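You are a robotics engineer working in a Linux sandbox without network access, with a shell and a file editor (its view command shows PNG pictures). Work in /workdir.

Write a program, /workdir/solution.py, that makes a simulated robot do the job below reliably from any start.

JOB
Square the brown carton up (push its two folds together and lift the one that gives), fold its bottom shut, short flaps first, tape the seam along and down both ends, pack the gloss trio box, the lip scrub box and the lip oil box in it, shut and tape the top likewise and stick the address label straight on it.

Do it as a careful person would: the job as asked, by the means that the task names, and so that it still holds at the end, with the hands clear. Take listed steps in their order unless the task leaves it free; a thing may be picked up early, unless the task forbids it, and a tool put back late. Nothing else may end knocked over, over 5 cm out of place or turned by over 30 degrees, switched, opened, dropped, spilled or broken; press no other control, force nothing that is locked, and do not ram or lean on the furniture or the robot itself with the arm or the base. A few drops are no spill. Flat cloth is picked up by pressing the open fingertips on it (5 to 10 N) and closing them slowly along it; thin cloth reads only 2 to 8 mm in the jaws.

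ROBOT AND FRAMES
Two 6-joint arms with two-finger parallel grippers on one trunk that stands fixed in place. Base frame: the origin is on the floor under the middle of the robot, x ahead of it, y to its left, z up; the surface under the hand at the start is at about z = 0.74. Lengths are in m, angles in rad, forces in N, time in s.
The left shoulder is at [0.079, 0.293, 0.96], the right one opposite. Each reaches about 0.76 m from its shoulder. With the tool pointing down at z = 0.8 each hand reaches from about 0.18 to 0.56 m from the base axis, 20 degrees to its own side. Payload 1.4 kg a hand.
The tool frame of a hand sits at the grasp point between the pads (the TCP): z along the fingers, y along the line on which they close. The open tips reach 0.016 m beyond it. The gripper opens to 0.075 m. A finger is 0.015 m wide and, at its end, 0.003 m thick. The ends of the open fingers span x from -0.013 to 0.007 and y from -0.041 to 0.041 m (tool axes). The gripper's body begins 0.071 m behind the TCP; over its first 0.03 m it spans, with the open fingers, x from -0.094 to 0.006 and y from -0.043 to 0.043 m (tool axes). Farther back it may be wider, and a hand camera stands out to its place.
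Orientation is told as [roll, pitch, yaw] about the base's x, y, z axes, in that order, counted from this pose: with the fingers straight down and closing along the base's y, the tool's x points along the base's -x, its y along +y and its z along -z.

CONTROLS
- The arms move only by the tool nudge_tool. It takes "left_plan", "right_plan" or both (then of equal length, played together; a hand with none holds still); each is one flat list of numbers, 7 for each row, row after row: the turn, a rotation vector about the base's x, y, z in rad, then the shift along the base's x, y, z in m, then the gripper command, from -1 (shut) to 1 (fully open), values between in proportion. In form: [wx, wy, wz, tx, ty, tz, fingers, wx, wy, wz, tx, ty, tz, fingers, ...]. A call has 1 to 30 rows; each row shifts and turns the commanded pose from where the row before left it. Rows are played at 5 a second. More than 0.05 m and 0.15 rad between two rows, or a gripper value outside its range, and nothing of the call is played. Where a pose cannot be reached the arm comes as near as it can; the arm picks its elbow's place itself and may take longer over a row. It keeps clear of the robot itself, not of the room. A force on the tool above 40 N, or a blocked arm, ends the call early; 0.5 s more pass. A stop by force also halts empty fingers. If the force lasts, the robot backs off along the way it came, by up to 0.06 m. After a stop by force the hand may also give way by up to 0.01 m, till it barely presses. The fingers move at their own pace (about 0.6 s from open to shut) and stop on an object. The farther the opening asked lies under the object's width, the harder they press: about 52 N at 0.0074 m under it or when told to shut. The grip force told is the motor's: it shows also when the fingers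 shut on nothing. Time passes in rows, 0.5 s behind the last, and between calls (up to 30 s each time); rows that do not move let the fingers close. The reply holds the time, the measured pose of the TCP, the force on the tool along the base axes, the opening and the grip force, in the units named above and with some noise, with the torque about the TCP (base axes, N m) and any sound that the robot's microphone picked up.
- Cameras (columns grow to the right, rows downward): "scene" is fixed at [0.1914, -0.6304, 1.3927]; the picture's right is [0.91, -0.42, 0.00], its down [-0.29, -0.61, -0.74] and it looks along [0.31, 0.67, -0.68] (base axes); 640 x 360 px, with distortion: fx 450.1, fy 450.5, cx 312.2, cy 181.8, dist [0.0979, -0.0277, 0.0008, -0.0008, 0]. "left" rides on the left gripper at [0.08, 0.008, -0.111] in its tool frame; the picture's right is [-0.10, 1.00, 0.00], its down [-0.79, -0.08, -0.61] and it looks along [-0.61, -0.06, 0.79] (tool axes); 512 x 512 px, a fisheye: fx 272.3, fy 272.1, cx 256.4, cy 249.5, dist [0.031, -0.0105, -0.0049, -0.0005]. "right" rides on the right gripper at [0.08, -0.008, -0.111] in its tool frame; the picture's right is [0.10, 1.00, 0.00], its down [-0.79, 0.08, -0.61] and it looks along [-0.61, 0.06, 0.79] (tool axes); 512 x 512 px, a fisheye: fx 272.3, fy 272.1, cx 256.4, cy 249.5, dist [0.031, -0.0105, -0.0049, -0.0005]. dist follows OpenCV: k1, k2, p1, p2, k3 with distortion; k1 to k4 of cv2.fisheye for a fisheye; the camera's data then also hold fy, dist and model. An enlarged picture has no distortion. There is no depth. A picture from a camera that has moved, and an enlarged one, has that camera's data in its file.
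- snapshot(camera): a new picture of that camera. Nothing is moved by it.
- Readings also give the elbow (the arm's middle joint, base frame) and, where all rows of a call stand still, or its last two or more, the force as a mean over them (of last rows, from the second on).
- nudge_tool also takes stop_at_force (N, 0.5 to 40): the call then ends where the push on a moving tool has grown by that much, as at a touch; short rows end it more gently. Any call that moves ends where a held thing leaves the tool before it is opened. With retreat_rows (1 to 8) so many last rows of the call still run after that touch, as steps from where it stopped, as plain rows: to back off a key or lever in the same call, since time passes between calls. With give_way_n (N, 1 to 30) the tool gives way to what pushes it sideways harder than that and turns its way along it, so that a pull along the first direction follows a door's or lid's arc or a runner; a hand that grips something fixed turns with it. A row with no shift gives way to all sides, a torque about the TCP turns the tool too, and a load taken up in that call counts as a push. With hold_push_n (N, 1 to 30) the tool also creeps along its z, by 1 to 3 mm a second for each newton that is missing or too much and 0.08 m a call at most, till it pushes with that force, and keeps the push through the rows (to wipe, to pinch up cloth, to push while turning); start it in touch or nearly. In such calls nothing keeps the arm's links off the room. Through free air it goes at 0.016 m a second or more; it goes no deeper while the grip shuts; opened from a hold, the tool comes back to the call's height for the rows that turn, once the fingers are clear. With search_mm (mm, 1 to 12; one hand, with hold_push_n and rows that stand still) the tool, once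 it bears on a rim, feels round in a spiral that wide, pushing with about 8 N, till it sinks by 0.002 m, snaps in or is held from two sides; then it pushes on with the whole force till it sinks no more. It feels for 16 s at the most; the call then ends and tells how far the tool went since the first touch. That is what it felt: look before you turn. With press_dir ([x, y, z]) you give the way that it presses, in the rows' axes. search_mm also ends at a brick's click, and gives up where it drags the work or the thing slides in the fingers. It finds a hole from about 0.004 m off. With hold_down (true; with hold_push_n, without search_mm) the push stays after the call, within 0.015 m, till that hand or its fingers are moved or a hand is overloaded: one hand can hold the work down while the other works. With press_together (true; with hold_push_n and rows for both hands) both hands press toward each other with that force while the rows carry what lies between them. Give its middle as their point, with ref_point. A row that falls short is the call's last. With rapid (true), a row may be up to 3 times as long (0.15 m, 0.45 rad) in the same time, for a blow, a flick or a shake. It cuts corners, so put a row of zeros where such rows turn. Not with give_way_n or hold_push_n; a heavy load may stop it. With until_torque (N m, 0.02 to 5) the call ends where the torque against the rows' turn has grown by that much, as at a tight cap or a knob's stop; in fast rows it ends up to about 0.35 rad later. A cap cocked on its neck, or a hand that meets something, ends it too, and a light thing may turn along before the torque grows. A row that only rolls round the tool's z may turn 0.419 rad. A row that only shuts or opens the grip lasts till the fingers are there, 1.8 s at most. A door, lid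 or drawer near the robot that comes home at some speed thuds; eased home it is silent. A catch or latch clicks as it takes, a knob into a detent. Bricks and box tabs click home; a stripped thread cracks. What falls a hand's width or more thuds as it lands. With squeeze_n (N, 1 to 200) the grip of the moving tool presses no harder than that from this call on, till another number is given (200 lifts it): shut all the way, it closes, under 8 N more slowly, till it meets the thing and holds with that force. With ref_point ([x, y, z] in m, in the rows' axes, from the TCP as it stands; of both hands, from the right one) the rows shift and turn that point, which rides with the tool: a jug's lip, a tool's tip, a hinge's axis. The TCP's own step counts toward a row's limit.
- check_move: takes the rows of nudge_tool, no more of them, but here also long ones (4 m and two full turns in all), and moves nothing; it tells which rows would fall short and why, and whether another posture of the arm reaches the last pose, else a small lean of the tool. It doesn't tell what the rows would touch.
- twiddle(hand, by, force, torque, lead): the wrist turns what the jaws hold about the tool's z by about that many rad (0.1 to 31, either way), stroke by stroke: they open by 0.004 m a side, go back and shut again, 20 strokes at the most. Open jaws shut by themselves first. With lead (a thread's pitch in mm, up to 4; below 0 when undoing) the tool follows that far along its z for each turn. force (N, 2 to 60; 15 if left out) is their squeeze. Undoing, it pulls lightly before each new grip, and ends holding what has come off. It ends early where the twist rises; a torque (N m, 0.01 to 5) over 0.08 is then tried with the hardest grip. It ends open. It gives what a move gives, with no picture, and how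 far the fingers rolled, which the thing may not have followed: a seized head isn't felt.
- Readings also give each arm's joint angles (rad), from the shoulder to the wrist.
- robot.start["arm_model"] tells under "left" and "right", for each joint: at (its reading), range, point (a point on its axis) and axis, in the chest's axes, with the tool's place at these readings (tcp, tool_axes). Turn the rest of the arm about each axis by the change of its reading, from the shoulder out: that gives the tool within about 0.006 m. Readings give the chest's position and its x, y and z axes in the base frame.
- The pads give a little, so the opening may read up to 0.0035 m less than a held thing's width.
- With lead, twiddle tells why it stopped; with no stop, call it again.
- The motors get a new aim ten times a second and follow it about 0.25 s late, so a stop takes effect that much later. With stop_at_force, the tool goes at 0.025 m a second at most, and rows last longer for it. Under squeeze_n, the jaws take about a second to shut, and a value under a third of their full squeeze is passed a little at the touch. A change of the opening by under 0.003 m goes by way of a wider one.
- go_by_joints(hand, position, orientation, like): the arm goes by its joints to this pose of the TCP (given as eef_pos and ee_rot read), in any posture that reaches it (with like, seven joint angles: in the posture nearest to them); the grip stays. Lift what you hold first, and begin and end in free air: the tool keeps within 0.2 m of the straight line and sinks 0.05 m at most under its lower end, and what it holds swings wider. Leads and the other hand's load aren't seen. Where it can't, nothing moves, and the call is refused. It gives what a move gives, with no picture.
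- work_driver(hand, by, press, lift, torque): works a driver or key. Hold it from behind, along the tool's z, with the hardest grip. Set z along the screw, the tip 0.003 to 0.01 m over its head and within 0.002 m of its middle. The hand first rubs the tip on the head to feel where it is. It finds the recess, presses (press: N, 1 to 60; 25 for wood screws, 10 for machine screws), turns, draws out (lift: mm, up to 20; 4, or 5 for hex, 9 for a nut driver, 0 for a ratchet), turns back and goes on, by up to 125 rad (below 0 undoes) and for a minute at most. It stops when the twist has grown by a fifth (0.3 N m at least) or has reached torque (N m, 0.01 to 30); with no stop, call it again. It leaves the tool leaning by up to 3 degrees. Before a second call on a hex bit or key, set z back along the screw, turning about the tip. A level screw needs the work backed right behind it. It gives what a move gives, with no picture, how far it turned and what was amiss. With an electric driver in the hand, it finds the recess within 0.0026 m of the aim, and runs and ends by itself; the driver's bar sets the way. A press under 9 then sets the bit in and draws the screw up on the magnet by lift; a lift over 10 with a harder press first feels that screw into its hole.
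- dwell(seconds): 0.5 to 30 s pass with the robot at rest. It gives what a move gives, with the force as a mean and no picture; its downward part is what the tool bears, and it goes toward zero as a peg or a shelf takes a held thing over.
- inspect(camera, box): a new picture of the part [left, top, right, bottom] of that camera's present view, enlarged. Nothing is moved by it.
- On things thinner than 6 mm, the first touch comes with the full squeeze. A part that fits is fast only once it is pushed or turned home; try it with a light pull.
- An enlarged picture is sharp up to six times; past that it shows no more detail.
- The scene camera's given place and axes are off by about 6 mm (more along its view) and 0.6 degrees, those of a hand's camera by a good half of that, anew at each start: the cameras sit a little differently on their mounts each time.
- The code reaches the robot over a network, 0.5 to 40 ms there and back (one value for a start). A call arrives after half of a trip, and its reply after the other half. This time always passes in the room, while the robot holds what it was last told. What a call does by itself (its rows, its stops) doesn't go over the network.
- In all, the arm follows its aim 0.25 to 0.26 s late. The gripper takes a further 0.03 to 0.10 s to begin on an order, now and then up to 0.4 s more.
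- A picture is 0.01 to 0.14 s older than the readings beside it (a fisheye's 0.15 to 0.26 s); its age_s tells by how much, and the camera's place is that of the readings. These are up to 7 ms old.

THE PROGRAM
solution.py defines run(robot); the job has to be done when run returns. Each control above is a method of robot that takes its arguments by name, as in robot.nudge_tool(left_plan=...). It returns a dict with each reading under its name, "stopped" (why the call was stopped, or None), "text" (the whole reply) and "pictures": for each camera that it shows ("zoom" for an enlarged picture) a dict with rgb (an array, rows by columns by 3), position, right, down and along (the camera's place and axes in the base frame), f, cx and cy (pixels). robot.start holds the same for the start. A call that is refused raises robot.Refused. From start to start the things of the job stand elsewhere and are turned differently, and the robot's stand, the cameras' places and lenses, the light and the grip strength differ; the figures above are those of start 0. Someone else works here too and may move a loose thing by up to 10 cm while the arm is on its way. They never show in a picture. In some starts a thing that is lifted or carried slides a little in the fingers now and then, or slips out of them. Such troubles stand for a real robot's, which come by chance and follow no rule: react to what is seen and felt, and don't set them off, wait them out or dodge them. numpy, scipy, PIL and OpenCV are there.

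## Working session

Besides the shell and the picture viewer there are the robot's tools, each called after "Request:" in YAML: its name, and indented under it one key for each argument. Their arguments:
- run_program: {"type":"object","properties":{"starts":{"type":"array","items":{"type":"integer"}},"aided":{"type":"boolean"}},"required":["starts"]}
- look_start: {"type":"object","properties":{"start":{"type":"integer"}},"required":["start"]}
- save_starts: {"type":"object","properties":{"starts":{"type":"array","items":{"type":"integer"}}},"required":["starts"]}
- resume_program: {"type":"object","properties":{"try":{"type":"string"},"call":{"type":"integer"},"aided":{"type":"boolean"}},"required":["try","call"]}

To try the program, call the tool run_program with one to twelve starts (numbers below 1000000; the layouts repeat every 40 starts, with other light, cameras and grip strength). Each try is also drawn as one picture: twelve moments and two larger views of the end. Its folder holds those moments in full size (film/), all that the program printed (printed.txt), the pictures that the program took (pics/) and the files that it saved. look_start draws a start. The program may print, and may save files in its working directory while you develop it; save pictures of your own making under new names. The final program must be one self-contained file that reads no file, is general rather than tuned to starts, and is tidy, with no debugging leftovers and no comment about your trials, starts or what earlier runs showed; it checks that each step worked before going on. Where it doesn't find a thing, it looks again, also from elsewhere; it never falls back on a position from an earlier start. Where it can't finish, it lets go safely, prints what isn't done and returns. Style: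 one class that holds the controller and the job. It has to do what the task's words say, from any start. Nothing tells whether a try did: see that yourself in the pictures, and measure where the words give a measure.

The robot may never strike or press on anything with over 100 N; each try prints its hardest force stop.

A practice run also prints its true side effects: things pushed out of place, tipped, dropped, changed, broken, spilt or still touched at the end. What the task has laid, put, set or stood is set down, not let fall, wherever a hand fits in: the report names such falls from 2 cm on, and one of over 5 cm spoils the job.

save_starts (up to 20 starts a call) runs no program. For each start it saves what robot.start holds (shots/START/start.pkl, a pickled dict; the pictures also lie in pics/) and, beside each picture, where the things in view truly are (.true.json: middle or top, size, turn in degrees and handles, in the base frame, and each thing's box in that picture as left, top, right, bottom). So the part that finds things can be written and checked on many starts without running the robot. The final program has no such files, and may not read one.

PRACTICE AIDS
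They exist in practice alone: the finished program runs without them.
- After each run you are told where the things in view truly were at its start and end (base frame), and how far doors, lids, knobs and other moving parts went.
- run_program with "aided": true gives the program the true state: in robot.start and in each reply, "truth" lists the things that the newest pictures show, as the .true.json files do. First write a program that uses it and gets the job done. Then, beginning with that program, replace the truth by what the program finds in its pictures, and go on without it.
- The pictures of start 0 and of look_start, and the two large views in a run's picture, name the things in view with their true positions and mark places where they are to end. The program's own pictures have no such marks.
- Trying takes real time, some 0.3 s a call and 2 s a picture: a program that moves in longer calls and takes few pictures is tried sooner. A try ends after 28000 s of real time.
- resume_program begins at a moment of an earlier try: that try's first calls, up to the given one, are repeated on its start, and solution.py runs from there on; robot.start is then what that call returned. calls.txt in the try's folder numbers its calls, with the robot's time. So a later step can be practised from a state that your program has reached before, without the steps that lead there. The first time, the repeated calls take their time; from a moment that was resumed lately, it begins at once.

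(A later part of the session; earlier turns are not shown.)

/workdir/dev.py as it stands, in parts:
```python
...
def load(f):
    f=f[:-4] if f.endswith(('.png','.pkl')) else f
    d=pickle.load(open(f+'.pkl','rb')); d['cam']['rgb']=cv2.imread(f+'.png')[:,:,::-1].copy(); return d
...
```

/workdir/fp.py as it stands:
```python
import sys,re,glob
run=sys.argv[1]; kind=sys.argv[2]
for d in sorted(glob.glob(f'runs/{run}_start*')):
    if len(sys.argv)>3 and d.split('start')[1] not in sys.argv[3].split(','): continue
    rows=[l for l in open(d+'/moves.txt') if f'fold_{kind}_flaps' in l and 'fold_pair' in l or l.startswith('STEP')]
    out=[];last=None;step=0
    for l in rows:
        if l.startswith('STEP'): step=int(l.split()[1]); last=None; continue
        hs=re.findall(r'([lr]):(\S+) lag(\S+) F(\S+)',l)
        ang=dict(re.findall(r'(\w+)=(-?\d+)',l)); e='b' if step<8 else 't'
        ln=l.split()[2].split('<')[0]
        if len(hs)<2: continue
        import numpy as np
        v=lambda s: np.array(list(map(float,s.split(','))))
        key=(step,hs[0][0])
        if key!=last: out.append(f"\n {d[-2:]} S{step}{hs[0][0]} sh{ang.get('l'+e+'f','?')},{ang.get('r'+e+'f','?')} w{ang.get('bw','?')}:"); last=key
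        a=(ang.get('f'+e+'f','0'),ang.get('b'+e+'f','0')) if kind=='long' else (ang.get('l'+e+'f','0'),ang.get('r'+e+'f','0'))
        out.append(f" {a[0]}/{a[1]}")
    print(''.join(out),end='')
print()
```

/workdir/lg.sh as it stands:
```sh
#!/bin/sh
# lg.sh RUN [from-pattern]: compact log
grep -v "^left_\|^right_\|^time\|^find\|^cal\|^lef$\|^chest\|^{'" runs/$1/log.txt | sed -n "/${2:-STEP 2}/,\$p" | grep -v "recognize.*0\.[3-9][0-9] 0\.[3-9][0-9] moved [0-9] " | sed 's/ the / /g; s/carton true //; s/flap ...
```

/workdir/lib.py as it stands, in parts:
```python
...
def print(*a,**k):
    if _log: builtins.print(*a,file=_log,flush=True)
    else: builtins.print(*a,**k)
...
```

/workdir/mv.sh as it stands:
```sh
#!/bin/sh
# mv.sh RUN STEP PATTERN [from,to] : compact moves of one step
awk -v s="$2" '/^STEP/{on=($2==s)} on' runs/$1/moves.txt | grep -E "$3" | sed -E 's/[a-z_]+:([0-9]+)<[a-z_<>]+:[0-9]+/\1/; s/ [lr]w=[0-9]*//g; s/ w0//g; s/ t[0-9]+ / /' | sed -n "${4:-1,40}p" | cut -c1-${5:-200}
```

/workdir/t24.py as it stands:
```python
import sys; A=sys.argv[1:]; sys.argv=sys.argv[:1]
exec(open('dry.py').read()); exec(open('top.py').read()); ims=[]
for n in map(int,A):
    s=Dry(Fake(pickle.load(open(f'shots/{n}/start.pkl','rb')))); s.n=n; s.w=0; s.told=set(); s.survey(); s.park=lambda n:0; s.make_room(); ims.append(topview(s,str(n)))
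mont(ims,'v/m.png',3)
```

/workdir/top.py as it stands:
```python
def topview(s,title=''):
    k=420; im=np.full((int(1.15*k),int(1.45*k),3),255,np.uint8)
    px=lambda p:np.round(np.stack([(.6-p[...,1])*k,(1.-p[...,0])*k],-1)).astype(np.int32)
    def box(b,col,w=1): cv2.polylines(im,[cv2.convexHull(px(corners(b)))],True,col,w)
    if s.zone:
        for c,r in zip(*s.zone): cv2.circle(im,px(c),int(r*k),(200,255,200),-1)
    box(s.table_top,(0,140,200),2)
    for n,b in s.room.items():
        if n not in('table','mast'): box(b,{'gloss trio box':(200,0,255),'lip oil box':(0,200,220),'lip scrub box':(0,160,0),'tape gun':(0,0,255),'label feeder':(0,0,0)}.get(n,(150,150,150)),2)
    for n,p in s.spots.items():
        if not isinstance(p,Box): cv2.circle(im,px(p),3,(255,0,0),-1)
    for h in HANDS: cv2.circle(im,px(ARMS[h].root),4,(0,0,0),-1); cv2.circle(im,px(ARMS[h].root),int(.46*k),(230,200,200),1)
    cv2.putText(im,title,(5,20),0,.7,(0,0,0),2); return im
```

View /workdir/v/m.png

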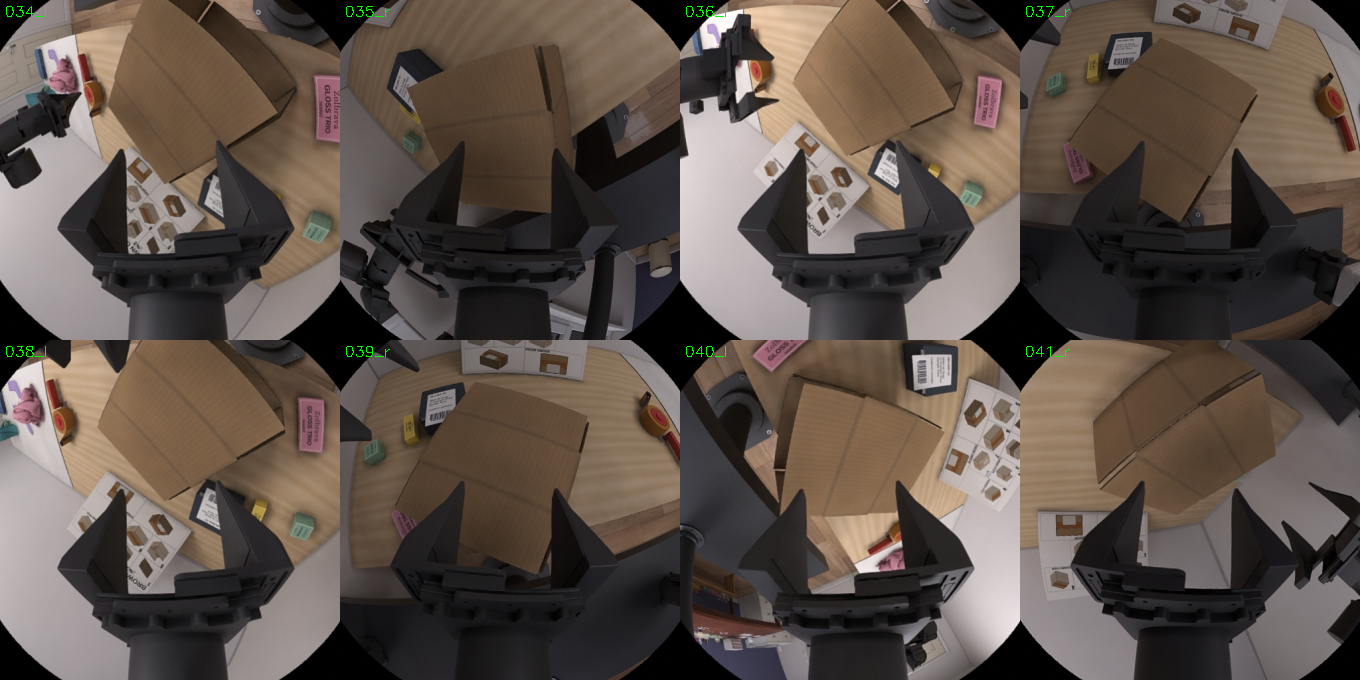

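```bash
cd /workdir; for d in runs/053_start* runs/055_start*; do echo $(basename $d | cut -c10-) $(awk '/^STEP/{s=$2} /roll:[0-9]+$/{ if(match($0,/guess off [^|]*/)) printf "S%s[%s] ", s, substr($0,RSTART+10,RLENGTH-11); else printf "S%s[fit] ", s} /STOP roll:/{printf "STOP "}' $d/log.txt); done; ./mv.sh 055_start135 7 "roll" 1,40 170 | grep -v see_carton | tail -8; grep -A1 "STOP roll:" runs/055_start135/log.txt | tail -1; python3 t24.py 3 13 15 6 9 19
```

```text
80 S3[7,2,-1 0,0,-1]
81 S3[3,-1,-1 0,0,-1] S7[3,-3,2 -2,1,1] S7[4,-4,4 0,0,1]
82 S3[-3,0,-1 0,0,1]
84 S3[27,7,-1 0,0,-17] S7[-3,0,0 0,0,0] S7[4,-1,3 0,0,0]
85 S3[9,-2,-1 0,0,0]
87 S3[1,1,-1 0,0,1] S7[1,0,2 -2,1,0] S7[3,0,6 0,0,0]
88 S3[7,0,-1 0,0,-1] S7[7,-6,0 -2,1,1] S7[7,0,6 0,0,3]
90 S3[5,3,-1 0,0,-1]
91 S3[0,1,-1 0,0,-4] S7[3,-1,1 -2,1,0] S7[3,0,10 0,0,0]
92
94 S3[-29,-7,-2 0,0,-24]
97
120 S3[6,1,-1 0,0,0] S7[7,-2,2 -2,1,2] S7[10,-1,3 0,0,0]
121 S3[89,0,47 0,-90,0] S3[-26,-5,47 0,-90,0] S3[25,0,-1 0,0,-13] S7[1,-3,4 -2,1,0] S7[11,-6,1 0,0,1]
123
125 S3[45,2,-1 0,0,-19] S7[72,-22,2 -2,0,-3] S7[9,-1,0 0,0,-1]
132 S3[0,0,-1 0,0,0]
133 S3[-99,-8,-1 0,0,-4] S7[3,-4,1 -2,1,1] S7[19,-5,2 0,0,1]
135 S3[-115,-1,-1 0,0,0] S7[-4,1,3 -2,0,2] STOP
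137 S3[7,1,-1 0,0,-5] S7[1,-2,1 -1,0,-1] S7[5,1,2 0,0,0]
138 S3[1,5,-1 0,0,-3]
139
140 S3[6,3,-1 0,0,2] S7[7,1,3 -2,1,1] S7[12,-1,3 0,0,2]
142 S3[5,-2,-1 0,0,0]
631 1515 l:415,-3,868 lag-1,0,0 F-2,2,4 w41 q-33,33,143,-70,121,77 r:386,-230,868 lag2,-1,0 F0,-2,3 w41 q-19,28,155,-57,28,78 bw=92 fbf=90 bbf=90 ftf=7 lbf=94 rbf=92
632 1518 l:413,-19,870 lag0,2,-2 F-3,10,3 w41 q-36,33,142,-70,119,76 r:384,-214,868 lag6,-3,1 F0,-9,2 w41 q-15,29,156,-62,31,82 bw=92 fbf=90 bbf=90 ftf=7 lbf=93 rbf=92
633 1518 l:404,16,881 lag1,3,2 F0,5,1 w41 q-22,49,69,67,151,67 r:369,-177,884 lag3,-1,1 F-1,-7,1 w41 q-7,30,115,58,40,94 bw=92 fbf=90 bbf=90 ftf=7 lbf=93 rbf=92
634 1518 l:411,53,882 lag0,0,-1 F-9,0,0 w41 q-18,51,66,77,150,76 r:367,-213,885 lag-2,0,-2 F-4,3,1 w41 q-14,32,113,64,42,85 bw=92 fbf=90 bbf=90 ftf=7 lbf=93 rbf=92
642 1514 l:394,53,872 lag3,0,2 F1,1,3 w41 q-14,29,133,-28,138,-92 bw=92 bbf=90 lbf=93 rbf=92 ftf=7
643 1514 r:338,-220,876 lag2,0,0 F-2,-2,2 w41 q-16,-1,159,-9,45,85 bw=92 ftf=7 bbf=90 fbf=90 lbf=93 rbf=92
644 1515 l:390,29,853 lag2,-1,1 F0,1,2 w41 q-18,34,134,-37,135,-96 r:343,-195,857 lag2,0,-1 F-1,-2,5 w41 q-9,6,162,-25,49,93 bw=92 ftf=7 bbf=90 fbf=90 rbf=92 lbf=93
645 1518 l:384,12,853 lag6,1,1 F-2,8,1 w41 q-21,34,134,-38,134,-99 r:344,-178,857 lag4,-3,-1 F-1,-7,2 w41 q-4,7,163,-28,51,97 bw=92 ftf=7 bbf=90 fbf=90 rbf=92 lbf=93
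{'left': ['-21,29,133,-33,133,-99', '-19,29,111,18,138,-99', '-18,47,82,62,141,-96', '-18,71,56,83,141,-92'], 'right': ['-4,-2,161,-19,52,97', '-5,2,139,27,49,101', '-6,22,121,55,44,102', '-6,44,111,60,41,101']} {'left': '-18,62,61,80,140,-93', 'right': '-6,36,112,63,42,101'}Traceback (most recent call last):
  File "/workdir/t24.py", line 4, in <module>
    s=Dry(Fake(pickle.load(open(f'shots/{n}/start.pkl','rb')))); s.n=n; s.w=0; s.told=set(); s.survey(); s.park=lambda n:0; s.make_room(); ims.append(topview(s,str(n)))
                                                                                             ~~~~~~~~^^
  File "<string>", line 6, in survey
KeyError: 19
```

View /workdir/v/m.png

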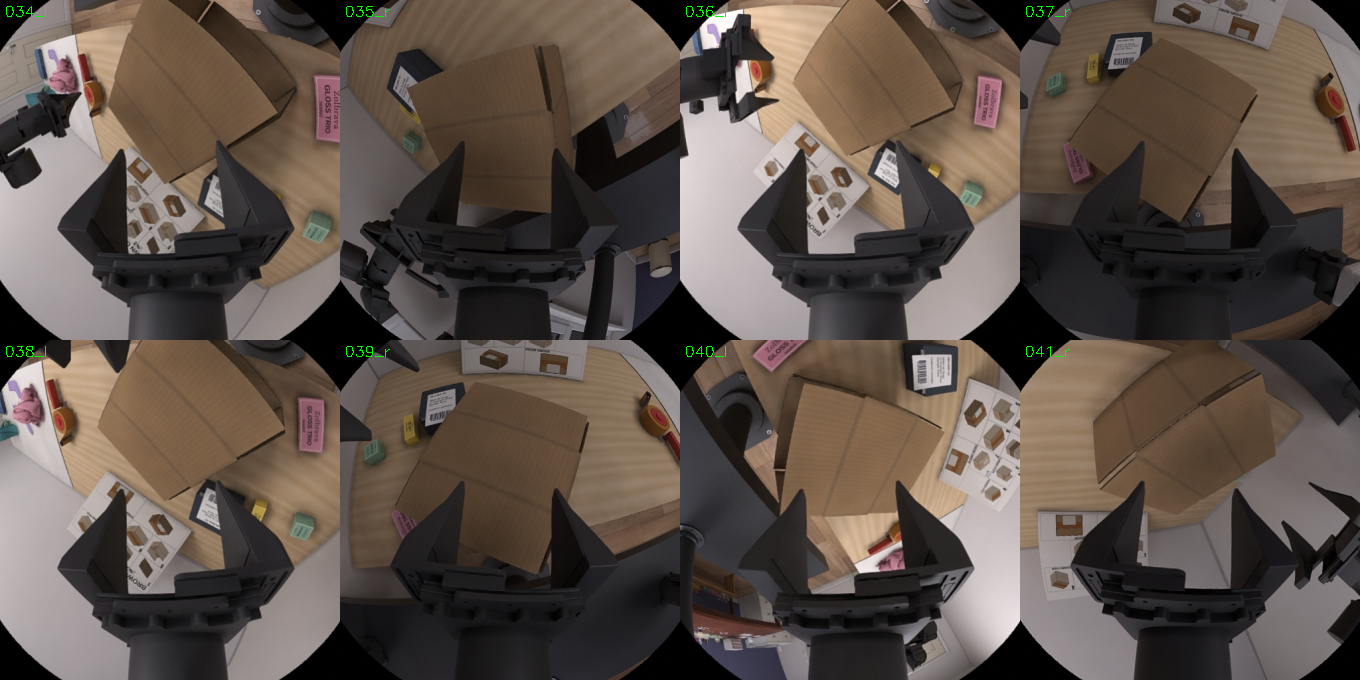

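```bash
cd /workdir; python3 t24.py 3 13 15 6 9 21; cat top.py; python3 - <<'E'
import json,glob,pickle,numpy as np
for n in range(40):
    T={}
    for f in glob.glob(f'/workdir/shots/{n}/pics/*.true.json'):
        x=json.load(open(f)); x=x if isinstance(x,list) else x.get('things',x)
        for t in x: T[t['name']]=t
    l=T.get('address label'); g=T.get('red tape gun')
    print(n, l and (np.round(l['centre'][:2],2).tolist(),round(l['yaw'])), g and np.round(g['centre'][:2],2).tolist(),end=' | ' if n%3<2 else '\n')
E
```

```text
def topview(s,title=''):
    k=420; im=np.full((int(1.15*k),int(1.45*k),3),255,np.uint8)
    px=lambda p:np.round(np.stack([(.6-p[...,1])*k,(1.-p[...,0])*k],-1)).astype(np.int32)
    def box(b,col,w=1): cv2.polylines(im,[cv2.convexHull(px(corners(b)))],True,col,w)
    if s.zone:
        for c,r in zip(*s.zone): cv2.circle(im,px(c),int(r*k),(200,255,200),-1)
    box(s.table_top,(0,140,200),2)
    for n,b in s.room.items():
        if n not in('table','mast'): box(b,{'gloss trio box':(200,0,255),'lip oil box':(0,200,220),'lip scrub box':(0,160,0),'tape gun':(0,0,255),'label feeder':(0,0,0)}.get(n,(150,150,150)),2)
    for n,p in s.spots.items():
        if not isinstance(p,Box): cv2.circle(im,px(p),3,(255,0,0),-1)
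    for h in HANDS: cv2.circle(im,px(ARMS[h].root),4,(0,0,0),-1); cv2.circle(im,px(ARMS[h].root),int(.46*k),(230,200,200),1)
    cv2.putText(im,title,(5,20),0,.7,(0,0,0),2); return im
0 ([0.6, 0.26], -55) None | 1 ([0.64, 0.1], -99) None | 2 ([0.54, 0.22], -78) None
3 ([0.49, 0.1], -94) None | 4 ([0.68, 0.26], -69) None | 5 ([0.59, 0.16], -66) [0.43, -0.48]
6 ([0.62, -0.13], -131) None | 7 ([0.59, 0.17], -86) None | 8 ([0.54, 0.13], -79) None
9 ([0.63, -0.12], -135) None | 10 ([0.58, 0.23], -104) None | 11 ([0.63, 0.18], -109) None
12 ([0.54, 0.07], -78) None | 13 ([0.49, 0.17], -117) None | 14 ([0.63, 0.11], -95) None
15 ([0.48, 0.15], -96) None | 16 ([0.69, 0.12], -106) None | 17 ([0.69, 0.09], -85) None
18 ([0.64, 0.14], -78) None | 19 ([0.59, 0.09], -91) None | 20 ([0.58, 0.17], -73) None
21 ([0.64, 0.1], -90) None | 22 ([0.64, 0.22], -94) None | 23 ([0.58, 0.11], -90) None
24 ([0.59, 0.18], -68) None | 25 ([0.64, 0.21], -99) None | 26 ([0.58, 0.16], -103) None
27 ([0.59, 0.1], -80) None | 28 ([0.59, 0.13], -105) None | 29 ([0.53, 0.22], -85) None
30 ([0.64, 0.12], -107) None | 31 ([0.63, 0.15], -58) None | 32 ([0.59, 0.15], -108) None
33 ([0.64, 0.18], -90) None | 34 ([0.58, 0.21], -90) None | 35 ([0.59, 0.08], -91) None
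36 ([0.63, 0.16], -86) None | 37 ([0.69, 0.18], -120) None | 38 ([0.59, 0.16], -109) None
39 ([0.59, 0.09], -119) None | 
```

View /workdir/v/m.png

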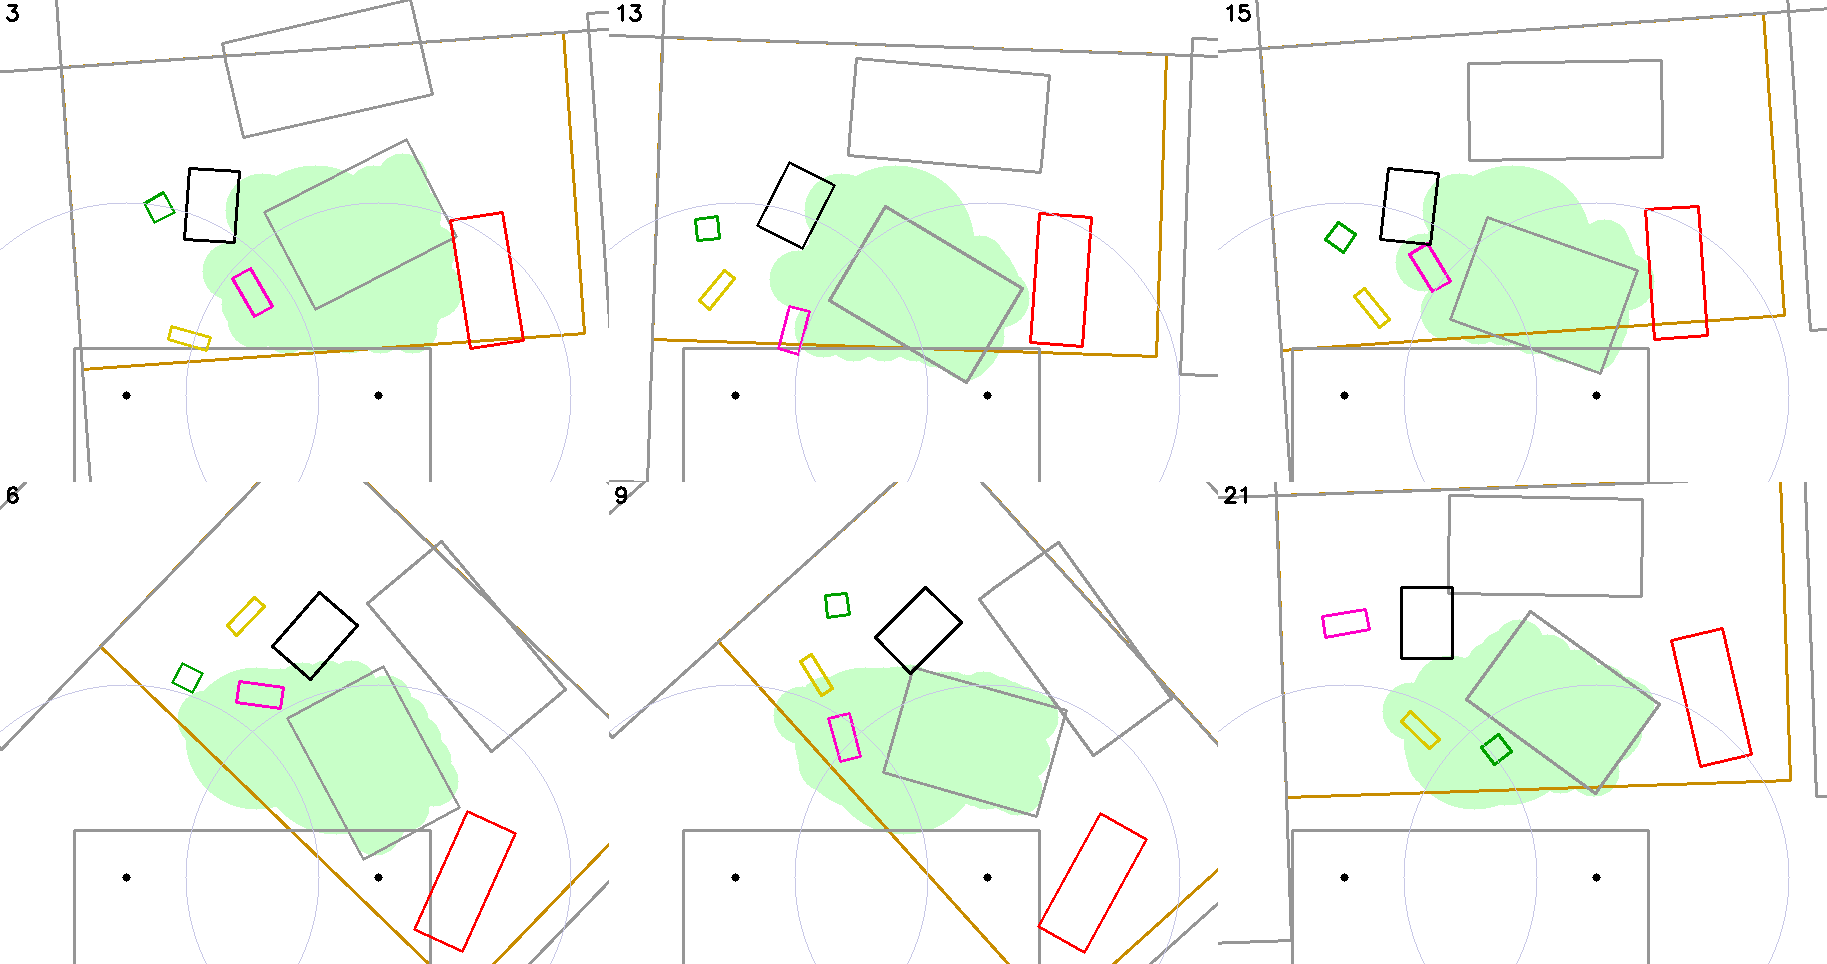

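```bash
cd /workdir; ./mv.sh 055_start135 11 "fold_pair" 1,14 190; ./lg.sh 055_start135 "STEP 11" 150 | head -5;  ./mv.sh 055_start133 11 "fold_pair" 1,22 190; ./lg.sh 055_start133 "STEP 11" 150 | head -5
```

```text
772 1607 r:382,-234,904 lag3,1,2 F4,-1,-1 q-12,6,129,22,35,-22 ftf=6 lbf=90 bw=92 fbf=90 bbf=90
774 1608 l:386,73,824 lag0,-1,2 F-4,0,2 q-18,24,138,-32,127,-13 rbf=90 ftf=6 bw=92 bbf=90
775 1613 r:383,-208,906 lag2,0,0 F4,-3,-1 q-7,4,133,13,37,-14 l:386,48,825 lag0,-1,1 F-4,2,3 q-22,25,136,-33,124,-16 rbf=90 ftf=6 bw=92 bbf=90 fbf=90
776 1618 r:384,-202,905 lag2,9,2 F1,-11,5 q-5,3,134,11,39,-11 l:387,45,827 lag-1,2,-1 F-4,8,4 q-23,25,136,-34,124,-16 rbf=90 ftf=6 bw=92 bbf=90 fbf=90
777 1618 r:392,-198,884 lag-3,20,21 F0,-10,4 q-2,5,135,6,46,-8 l:390,48,827 lag-4,-1,-1 F0,9,3 q-22,25,136,-34,123,-16 rbf=90 ftf=6 bw=92 lbf=90 bbf=90
778 1618 r:397,-194,883 lag-9,29,18 F2,-15,5 q-1,5,136,2,48,-5 l:390,50,826 lag-4,-2,0 F2,9,3 q-22,25,137,-34,123,-16 rbf=90 ftf=6 lbf=90 bw=92 bbf=90
779 1618 r:408,-186,889 lag-21,28,6 F0,-19,5 q1,5,136,-2,49,-4 l:390,54,826 lag-4,-7,0 F1,12,4 q-22,25,137,-34,123,-15 rbf=90 ftf=6 lbf=90 bw=92
780 1618 r:414,-180,896 lag-27,23,-4 F0,-19,6 q1,5,136,-5,48,-3 l:390,58,822 lag-4,-11,4 F-3,16,8 q-22,25,137,-33,122,-15 rbf=90 ftf=6 lbf=90 bw=92
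781 1618 r:407,-155,923 lag-19,-6,-30 F1,-14,3 q3,3,135,-5,40,-2 l:379,68,799 lag7,-22,28 F-1,12,1 q-21,27,137,-29,120,-15 rbf=90 lbf=90 bbf=90 fbf=90 ftf=6
782 1618 r:392,-156,924 lag-2,-15,-24 F1,-9,0 q1,3,134,0,37,-2 l:380,68,801 lag6,-22,27 F4,8,-7 q-21,26,137,-29,120,-16 rbf=90 lbf=90 bbf=90 fbf=90
783 1618 r:390,-160,912 lag0,-10,-12 F-1,-10,6 q1,4,135,1,39,-2 l:381,70,802 lag5,-24,26 F5,7,-8 q-21,26,138,-29,119,-14 rbf=90 lbf=90 bbf=90 fbf=90
784 1618 r:387,-166,896 lag3,-2,4 F0,-10,4 q1,5,135,2,41,-3 l:386,72,804 lag0,-26,23 F4,7,-10 q-21,26,138,-30,119,-14 rbf=90 fbf=90 bbf=90 lbf=90
786 1627 r:385,-234,907 lag0,0,-1 F-4,3,-1 q-12,6,129,21,35,-22 l:385,73,824 lag1,-1,2 F3,-2,-3 q-18,24,139,-32,127,-13 rbf=90 ftf=6 fbf=90 bbf=90 bw=92
798 1607 r:383,-224,905 lag2,0,1 F4,-1,0 q-10,4,132,16,36,-16 ftf=6 lbf=90 bw=92 fbf=90 bbf=90
S11 756 t1666
  #108 388,-81,793 u-1,-100,0 skew -2 -1,1,0,6/90,90,90,90 | guess off 2,1,0 0,0,0 | fit 0.60/1 err 3,1,0 0,0,0 -0 -1,0,0,0 place_carton:1568
TROUBLE a short flap does not go down ['fold_short_flaps:1666', 'fold_pair:1631']
  #110 391,-71,793 u-4,-100,0 skew -2 1,1,0,6/90,90,90,90 | guess off 0,-9,0 0,0,2 | fit 0.57/6 err 5,0,0 0,0,0 -0 -1,2,1,-1 work:1953
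TROUBLE a short flap does not go down ['fold_short_flaps:1666', 'fold_pair:1631']
537 1607 r:386,-185,907 lag2,-1,1 F-1,1,2 q-2,6,131,10,39,-10 lbf=90 bw=92 fbf=90 bbf=90
539 1608 l:379,118,827 lag4,1,1 F1,2,3 q-11,19,144,-28,131,-8 rbf=90 bw=92 bbf=90
540 1613 r:387,-162,908 lag0,1,-1 F4,-3,0 q2,5,133,4,42,-4 l:382,94,828 lag1,0,0 F-3,2,2 q-16,20,143,-31,128,-12 rbf=90 bw=92 bbf=90
541 1618 r:389,-156,904 lag0,10,5 F-1,-12,6 q4,5,133,3,45,-1 l:383,92,829 lag0,2,-1 F-4,8,3 q-16,20,143,-32,128,-12 rbf=90 bw=92 bbf=90
542 1618 r:393,-151,883 lag-2,20,24 F2,-10,4 q7,8,134,-1,51,0 l:386,97,829 lag-3,-3,-1 F-3,9,3 q-16,20,143,-32,128,-12 rbf=90 lbf=90 bw=92
543 1618 r:395,-149,880 lag-5,29,23 F-1,-15,4 q8,8,134,-2,53,2 l:386,97,829 lag-3,-3,-1 F-4,10,6 q-16,20,143,-32,128,-11 rbf=90 lbf=90 bw=92
544 1618 r:399,-139,883 lag-10,27,14 F-1,-20,6 q9,8,134,-5,53,4 l:392,105,827 lag-10,-12,1 F-5,14,6 q-15,20,143,-32,126,-11 rbf=90 lbf=90 bw=92
545 1618 r:399,-129,884 lag-10,22,9 F-3,-23,7 q11,8,135,-8,53,5 l:389,112,813 lag-7,-20,16 F1,10,3 q-15,21,143,-29,123,-10 rbf=90 lbf=90 fbf=90
546 1618 r:396,-128,880 lag-8,23,10 F-4,-29,10 q11,9,135,-8,53,6 l:383,114,810 lag-1,-21,19 F4,8,-1 q-15,20,144,-29,123,-10 rbf=90 lbf=90 fbf=90
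547 1618 r:399,-124,877 lag-11,23,8 F-5,-30,10 q11,10,136,-11,53,7 l:385,118,810 lag-3,-26,19 F0,9,-1 q-14,20,144,-29,123,-10 rbf=90 lbf=90 fbf=90
548 1618 r:405,-118,877 lag-18,21,2 F-4,-28,9 q12,11,136,-14,54,8 l:387,124,809 lag-5,-31,20 F-1,12,0 q-13,20,144,-29,123,-10 rbf=90 lbf=90 fbf=90 bbf=90
549 1618 r:410,-115,876 lag-23,20,-3 F-3,-28,11 q12,12,136,-17,54,8 l:389,126,807 lag-7,-34,22 F-3,11,0 q-13,20,144,-29,121,-10 rbf=90 lbf=90 fbf=90 bbf=90
551 1627 r:387,-186,908 lag1,-1,0 F0,0,1 q-2,6,131,9,39,-10 l:382,120,828 lag0,-1,0 F3,-3,-4 q-11,18,144,-28,131,-8 rbf=90 fbf=90 bw=92 bbf=90
563 1607 r:391,-174,908 lag0,-1,0 F5,0,0 q0,5,133,3,42,-3 lbf=90 bw=92 fbf=90 bbf=90
564 1608 l:399,132,827 lag1,-2,1 F1,-1,3 q-8,21,138,-21,135,-2 rbf=90 bw=92 bbf=90
565 1613 r:392,-150,908 lag0,0,-1 F3,-2,1 q5,5,134,-1,45,1 l:396,106,826 lag3,0,1 F-2,2,3 q-12,22,138,-25,133,-7 rbf=90 bw=92 bbf=90
566 1618 r:391,-134,905 lag4,-1,4 F-4,-5,4 q8,6,134,-3,46,4 l:396,103,828 lag3,3,0 F-2,6,2 q-13,22,138,-26,133,-7 ltf=14 rbf=90 bw=92 bbf=90
567 1618 r:392,-112,896 lag6,2,7 F-4,-4,4 q12,8,134,-7,50,8 l:397,104,827 lag3,2,0 F-4,4,1 q-13,22,138,-25,133,-7 ltf=38 rbf=90 lbf=90 bw=92
568 1618 r:392,-95,878 lag5,4,8 F0,-3,6 q15,11,135,-14,53,11 l:398,105,827 lag1,1,0 F-5,2,1 q-13,22,137,-25,133,-6 ltf=61 rbf=90 lbf=90 bw=92
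569 1618 r:396,-80,860 lag0,-1,1 F1,-2,6 q17,16,136,-23,54,13 l:399,106,828 lag1,0,0 F-3,2,1 q-12,22,137,-25,133,-7 ltf=82 rbf=90 lbf=90 bw=92 fbf=90
570 1618 r:396,-80,860 lag0,-1,-1 F2,-2,5 q17,16,137,-23,54,13 l:399,106,828 lag0,0,0 F-4,2,1 q-12,22,137,-25,133,-6 ltf=82 rbf=90 lbf=90 bw=92 fbf=90
572 1627 r:391,-173,908 lag0,-1,-1 F0,1,3 q0,5,133,3,42,-3 l:404,131,830 lag-4,0,-3 F1,-1,-3 q-8,21,137,-22,135,-2 ltf=47 rbf=90 bw=92 bbf=90
S11 522 t1155
  #85 387,-34,793 u2,-100,0 skew -2 0,1,1,2/90,90,90,90 | guess off 3,-6,2 0,0,-1 | fit 0.56/1 err 3,0,2 0,0,0 1 1,0,0,-1 place_carton:1568
TROUBLE a short flap does not go down ['fold_short_flaps:1666', 'fold_pair:1631']
  #87 397,-21,793 u-3,-100,0 skew -2 1,1,1,2/90,90,90,90 | guess off -7,-13,2 0,0,3 | fit 0.55/6 err 4,-1,2 0,0,0 -0 -1,0,0,-1 work:1953
  #89 398,-20,793 u-4,-100,0 skew -2 93,90,1,1/90,90,90,90 | guess off 3,-2,3 0,0,1 | fit 0.65/1 err 4,-1,3 0,0,0 -1 1,1,1,1 fold_short_flaps:1668
```

```bash
cd /workdir; ./lg.sh 055_start140 "STEP 10" 150 | head -12; ./mv.sh 055_start140 11 "sink_short" 1,60 300 | grep -oE "^[0-9]+ [0-9]+|[lr]tf=[0-9]+" | tr '\n' ' ' | cut -c1-900; echo; grep -h "packed" runs/05[35]*/log.txt | grep -E "oil -?[0-9]{1,2},-?[0-9]{1,2}," | cut -c1-120; python3 fp.py 055 short | cut -c1-200 | grep "S11\|^ *1[0-9][0-9]" | head
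```

```text
S10 437 t950
  #73 packed True trio 10,-22,-33 -1 scrub 1,-30,0 1 oil 13,38,-30 2
  #75 384,-4,793 u-1,-100,0 skew -2 0,1,1,-1/90,90,90,90 | guess off -2,3,3 0,0,0 | fit 0.56/1 err 5,0,3 0,0,0 -0 2,0,2,0 pack:1856
S11 465 t1010
  #77 386,-5,793 u-2,-100,0 skew -2 83,89,1,-1/90,90,90,90 | guess off 3,1,3 0,0,1 | fit 0.62/1 err 7,2,3 0,0,0 0 1,1,1,-1 fold_short_flaps:1668
TROUBLE short do not stay down ['fold_short_flaps:1670']
  #79 386,-5,793 u-2,-100,0 skew -2 83,89,1,-1/90,90,90,90 | guess off 7,2,3 0,0,0 | fit 0.63/6 err 4,2,3 0,0,0 -0 1,0,1,0 work:1953
  #81 386,-5,793 u-2,-100,0 skew -2 83,91,1,-1/90,90,90,90 | guess off 4,2,3 0,0,0 | fit 0.62/1 err 5,1,3 0,0,0 -1 1,0,0,0 fold_short_flaps:1668
TROUBLE short do not stay down ['fold_short_flaps:1670']
  #83 386,-5,793 u-2,-100,0 skew -2 83,91,1,-1/90,90,90,90 | guess off 5,1,3 0,0,0 | fit 0.60/6 err 4,2,3 0,0,0 -0 0,0,2,0 work:1953
  #85 386,-5,793 u-2,-100,0 skew -2 83,92,1,-1/90,90,90,90 | guess off 4,2,3 0,0,0 | fit 0.59/1 err 5,0,3 0,0,0 -1 1,2,1,1 fold_short_flaps:1668
TROUBLE short do not stay down ['fold_short_flaps:1670']
487 933 rtf=46 ltf=45 488 933 rtf=46 ltf=45 489 1654 rtf=46 ltf=45 490 1654 rtf=54 ltf=53 491 1654 rtf=71 ltf=70 492 1654 rtf=86 ltf=82 493 1654 ltf=96 rtf=98 494 1654 ltf=114 rtf=111 495 1654 ltf=127 rtf=121 496 1654 ltf=137 rtf=135 497 1654 rtf=145 ltf=137 499 1659 ltf=83 rtf=89 516 933 rtf=89 ltf=83 517 933 ltf=83 rtf=89 518 1654 ltf=83 rtf=89 519 1654 ltf=83 rtf=89 520 1654 ltf=83 rtf=89 521 1654 ltf=91 rtf=92 522 1654 ltf=106 rtf=105 523 1654 ltf=119 rtf=118 524 1654 ltf=131 rtf=132 525 1654 rtf=141 ltf=137 526 1654 rtf=149 ltf=137 528 1659 ltf=83 rtf=91 545 933 rtf=91 ltf=83 546 933 ltf=83 rtf=91 547 1654 ltf=83 rtf=91 548 1654 ltf=83 rtf=91 549 1654 ltf=83 rtf=91 550 1654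 ltf=91 rtf=93 551 1654 ltf=105 rtf=106 552 1654 ltf=117 rtf=120 553 1654 ltf=130 rtf=132 554 1654 rtf=142 ltf=137 555 1654 rtf=151 ltf=137 557 1659 ltf=83 rtf=92 

  #94 packed True trio -2,-27,-33 0 scrub -4,-30,0 0 oil -4,35,-31 1
  #98 packed True trio -4,-27,-33 1 scrub 2,-32,0 -3 oil 6,38,-30 0
  #91 packed True trio 8,-21,-33 -2 scrub 3,-30,0 -0 oil 7,36,-30 -0
  #89 packed True trio 0,-25,-33 1 scrub 0,-32,0 1 oil 0,33,-30 1
  #105 packed True trio 3,-26,-33 1 scrub 2,-33,0 2 oil 9,36,-30 1
  #79 packed True trio 5,-20,-33 -1 scrub -3,-33,0 0 oil 5,38,-30 1
  #109 packed True trio -1,-27,-33 -0 scrub -1,-31,0 -1 oil -5,30,-30 -0
  #104 packed True trio 1,-25,-33 2 scrub -1,-30,0 1 oil 7,37,-30 -0
  #81 packed True trio 1,-26,-33 -1 scrub -2,-35,0 1 oil 1,34,-30 1
  #104 packed True trio 7,-19,-33 -2 scrub -3,-31,0 -1 oil 6,37,-30 1
  #79 packed True trio 6,-22,-33 1 scrub -5,-35,0 -0 oil 3,34,-30 1
  #73 packed True trio 10,-22,-33 -1 scrub 1,-30,0 1 oil 13,38,-30 2
 20 S11r sh?,? w92: 0/0 12/0 37/0 63/0 77/0 78/0 45/0 45/0
 20 S11l sh45,? w92: 45/0 45/11 45/34 45/59 45/78 45/79 45/45
 21 S11r sh?,? w92: 0/0 12/0 33/0 57/0 75/0 79/0 45/0 45/0
 21 S11l sh45,? w92: 45/0 45/10 45/30 45/53 45/75 45/76 45/44
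 25 S11r sh?,? w92: 0/0 13/0 38/0 66/0 80/0 84/0 49/0 49/0
 25 S11l sh49,? w92: 49/0 49/12 49/37 49/63 49/80 49/82 49/47
 33 S11r sh?,? w92: 0/0 0/0 0/0 0/0 0/0 0/0 0/0 0/0 0/0 0/0 0/0 0/0 14/0 38/0 61/0 82/0 82/0 47/0 47/0
 33 S11l sh47,? w92: 47/0 47/13 47/34 47/58 47/77 47/78 47/45
 35 S11r sh?,? w92: 0/0 0/0 0/0 0/0 0/0 0/0 0/0 0/0 0/0 0/0 0/0 0/0 0/0 0/0 0/0 0/0 0/0 0/0 0/0 0/0 0/0 0/0 0/0 0/0 0/0 0/0 0/0 0/0 0/0 0/0 0/0 0/0 0/0
 37 S11r sh?,? w91: 0/0 13/0 39/0 62/0 80/0 82/0 47/0 47/0
```

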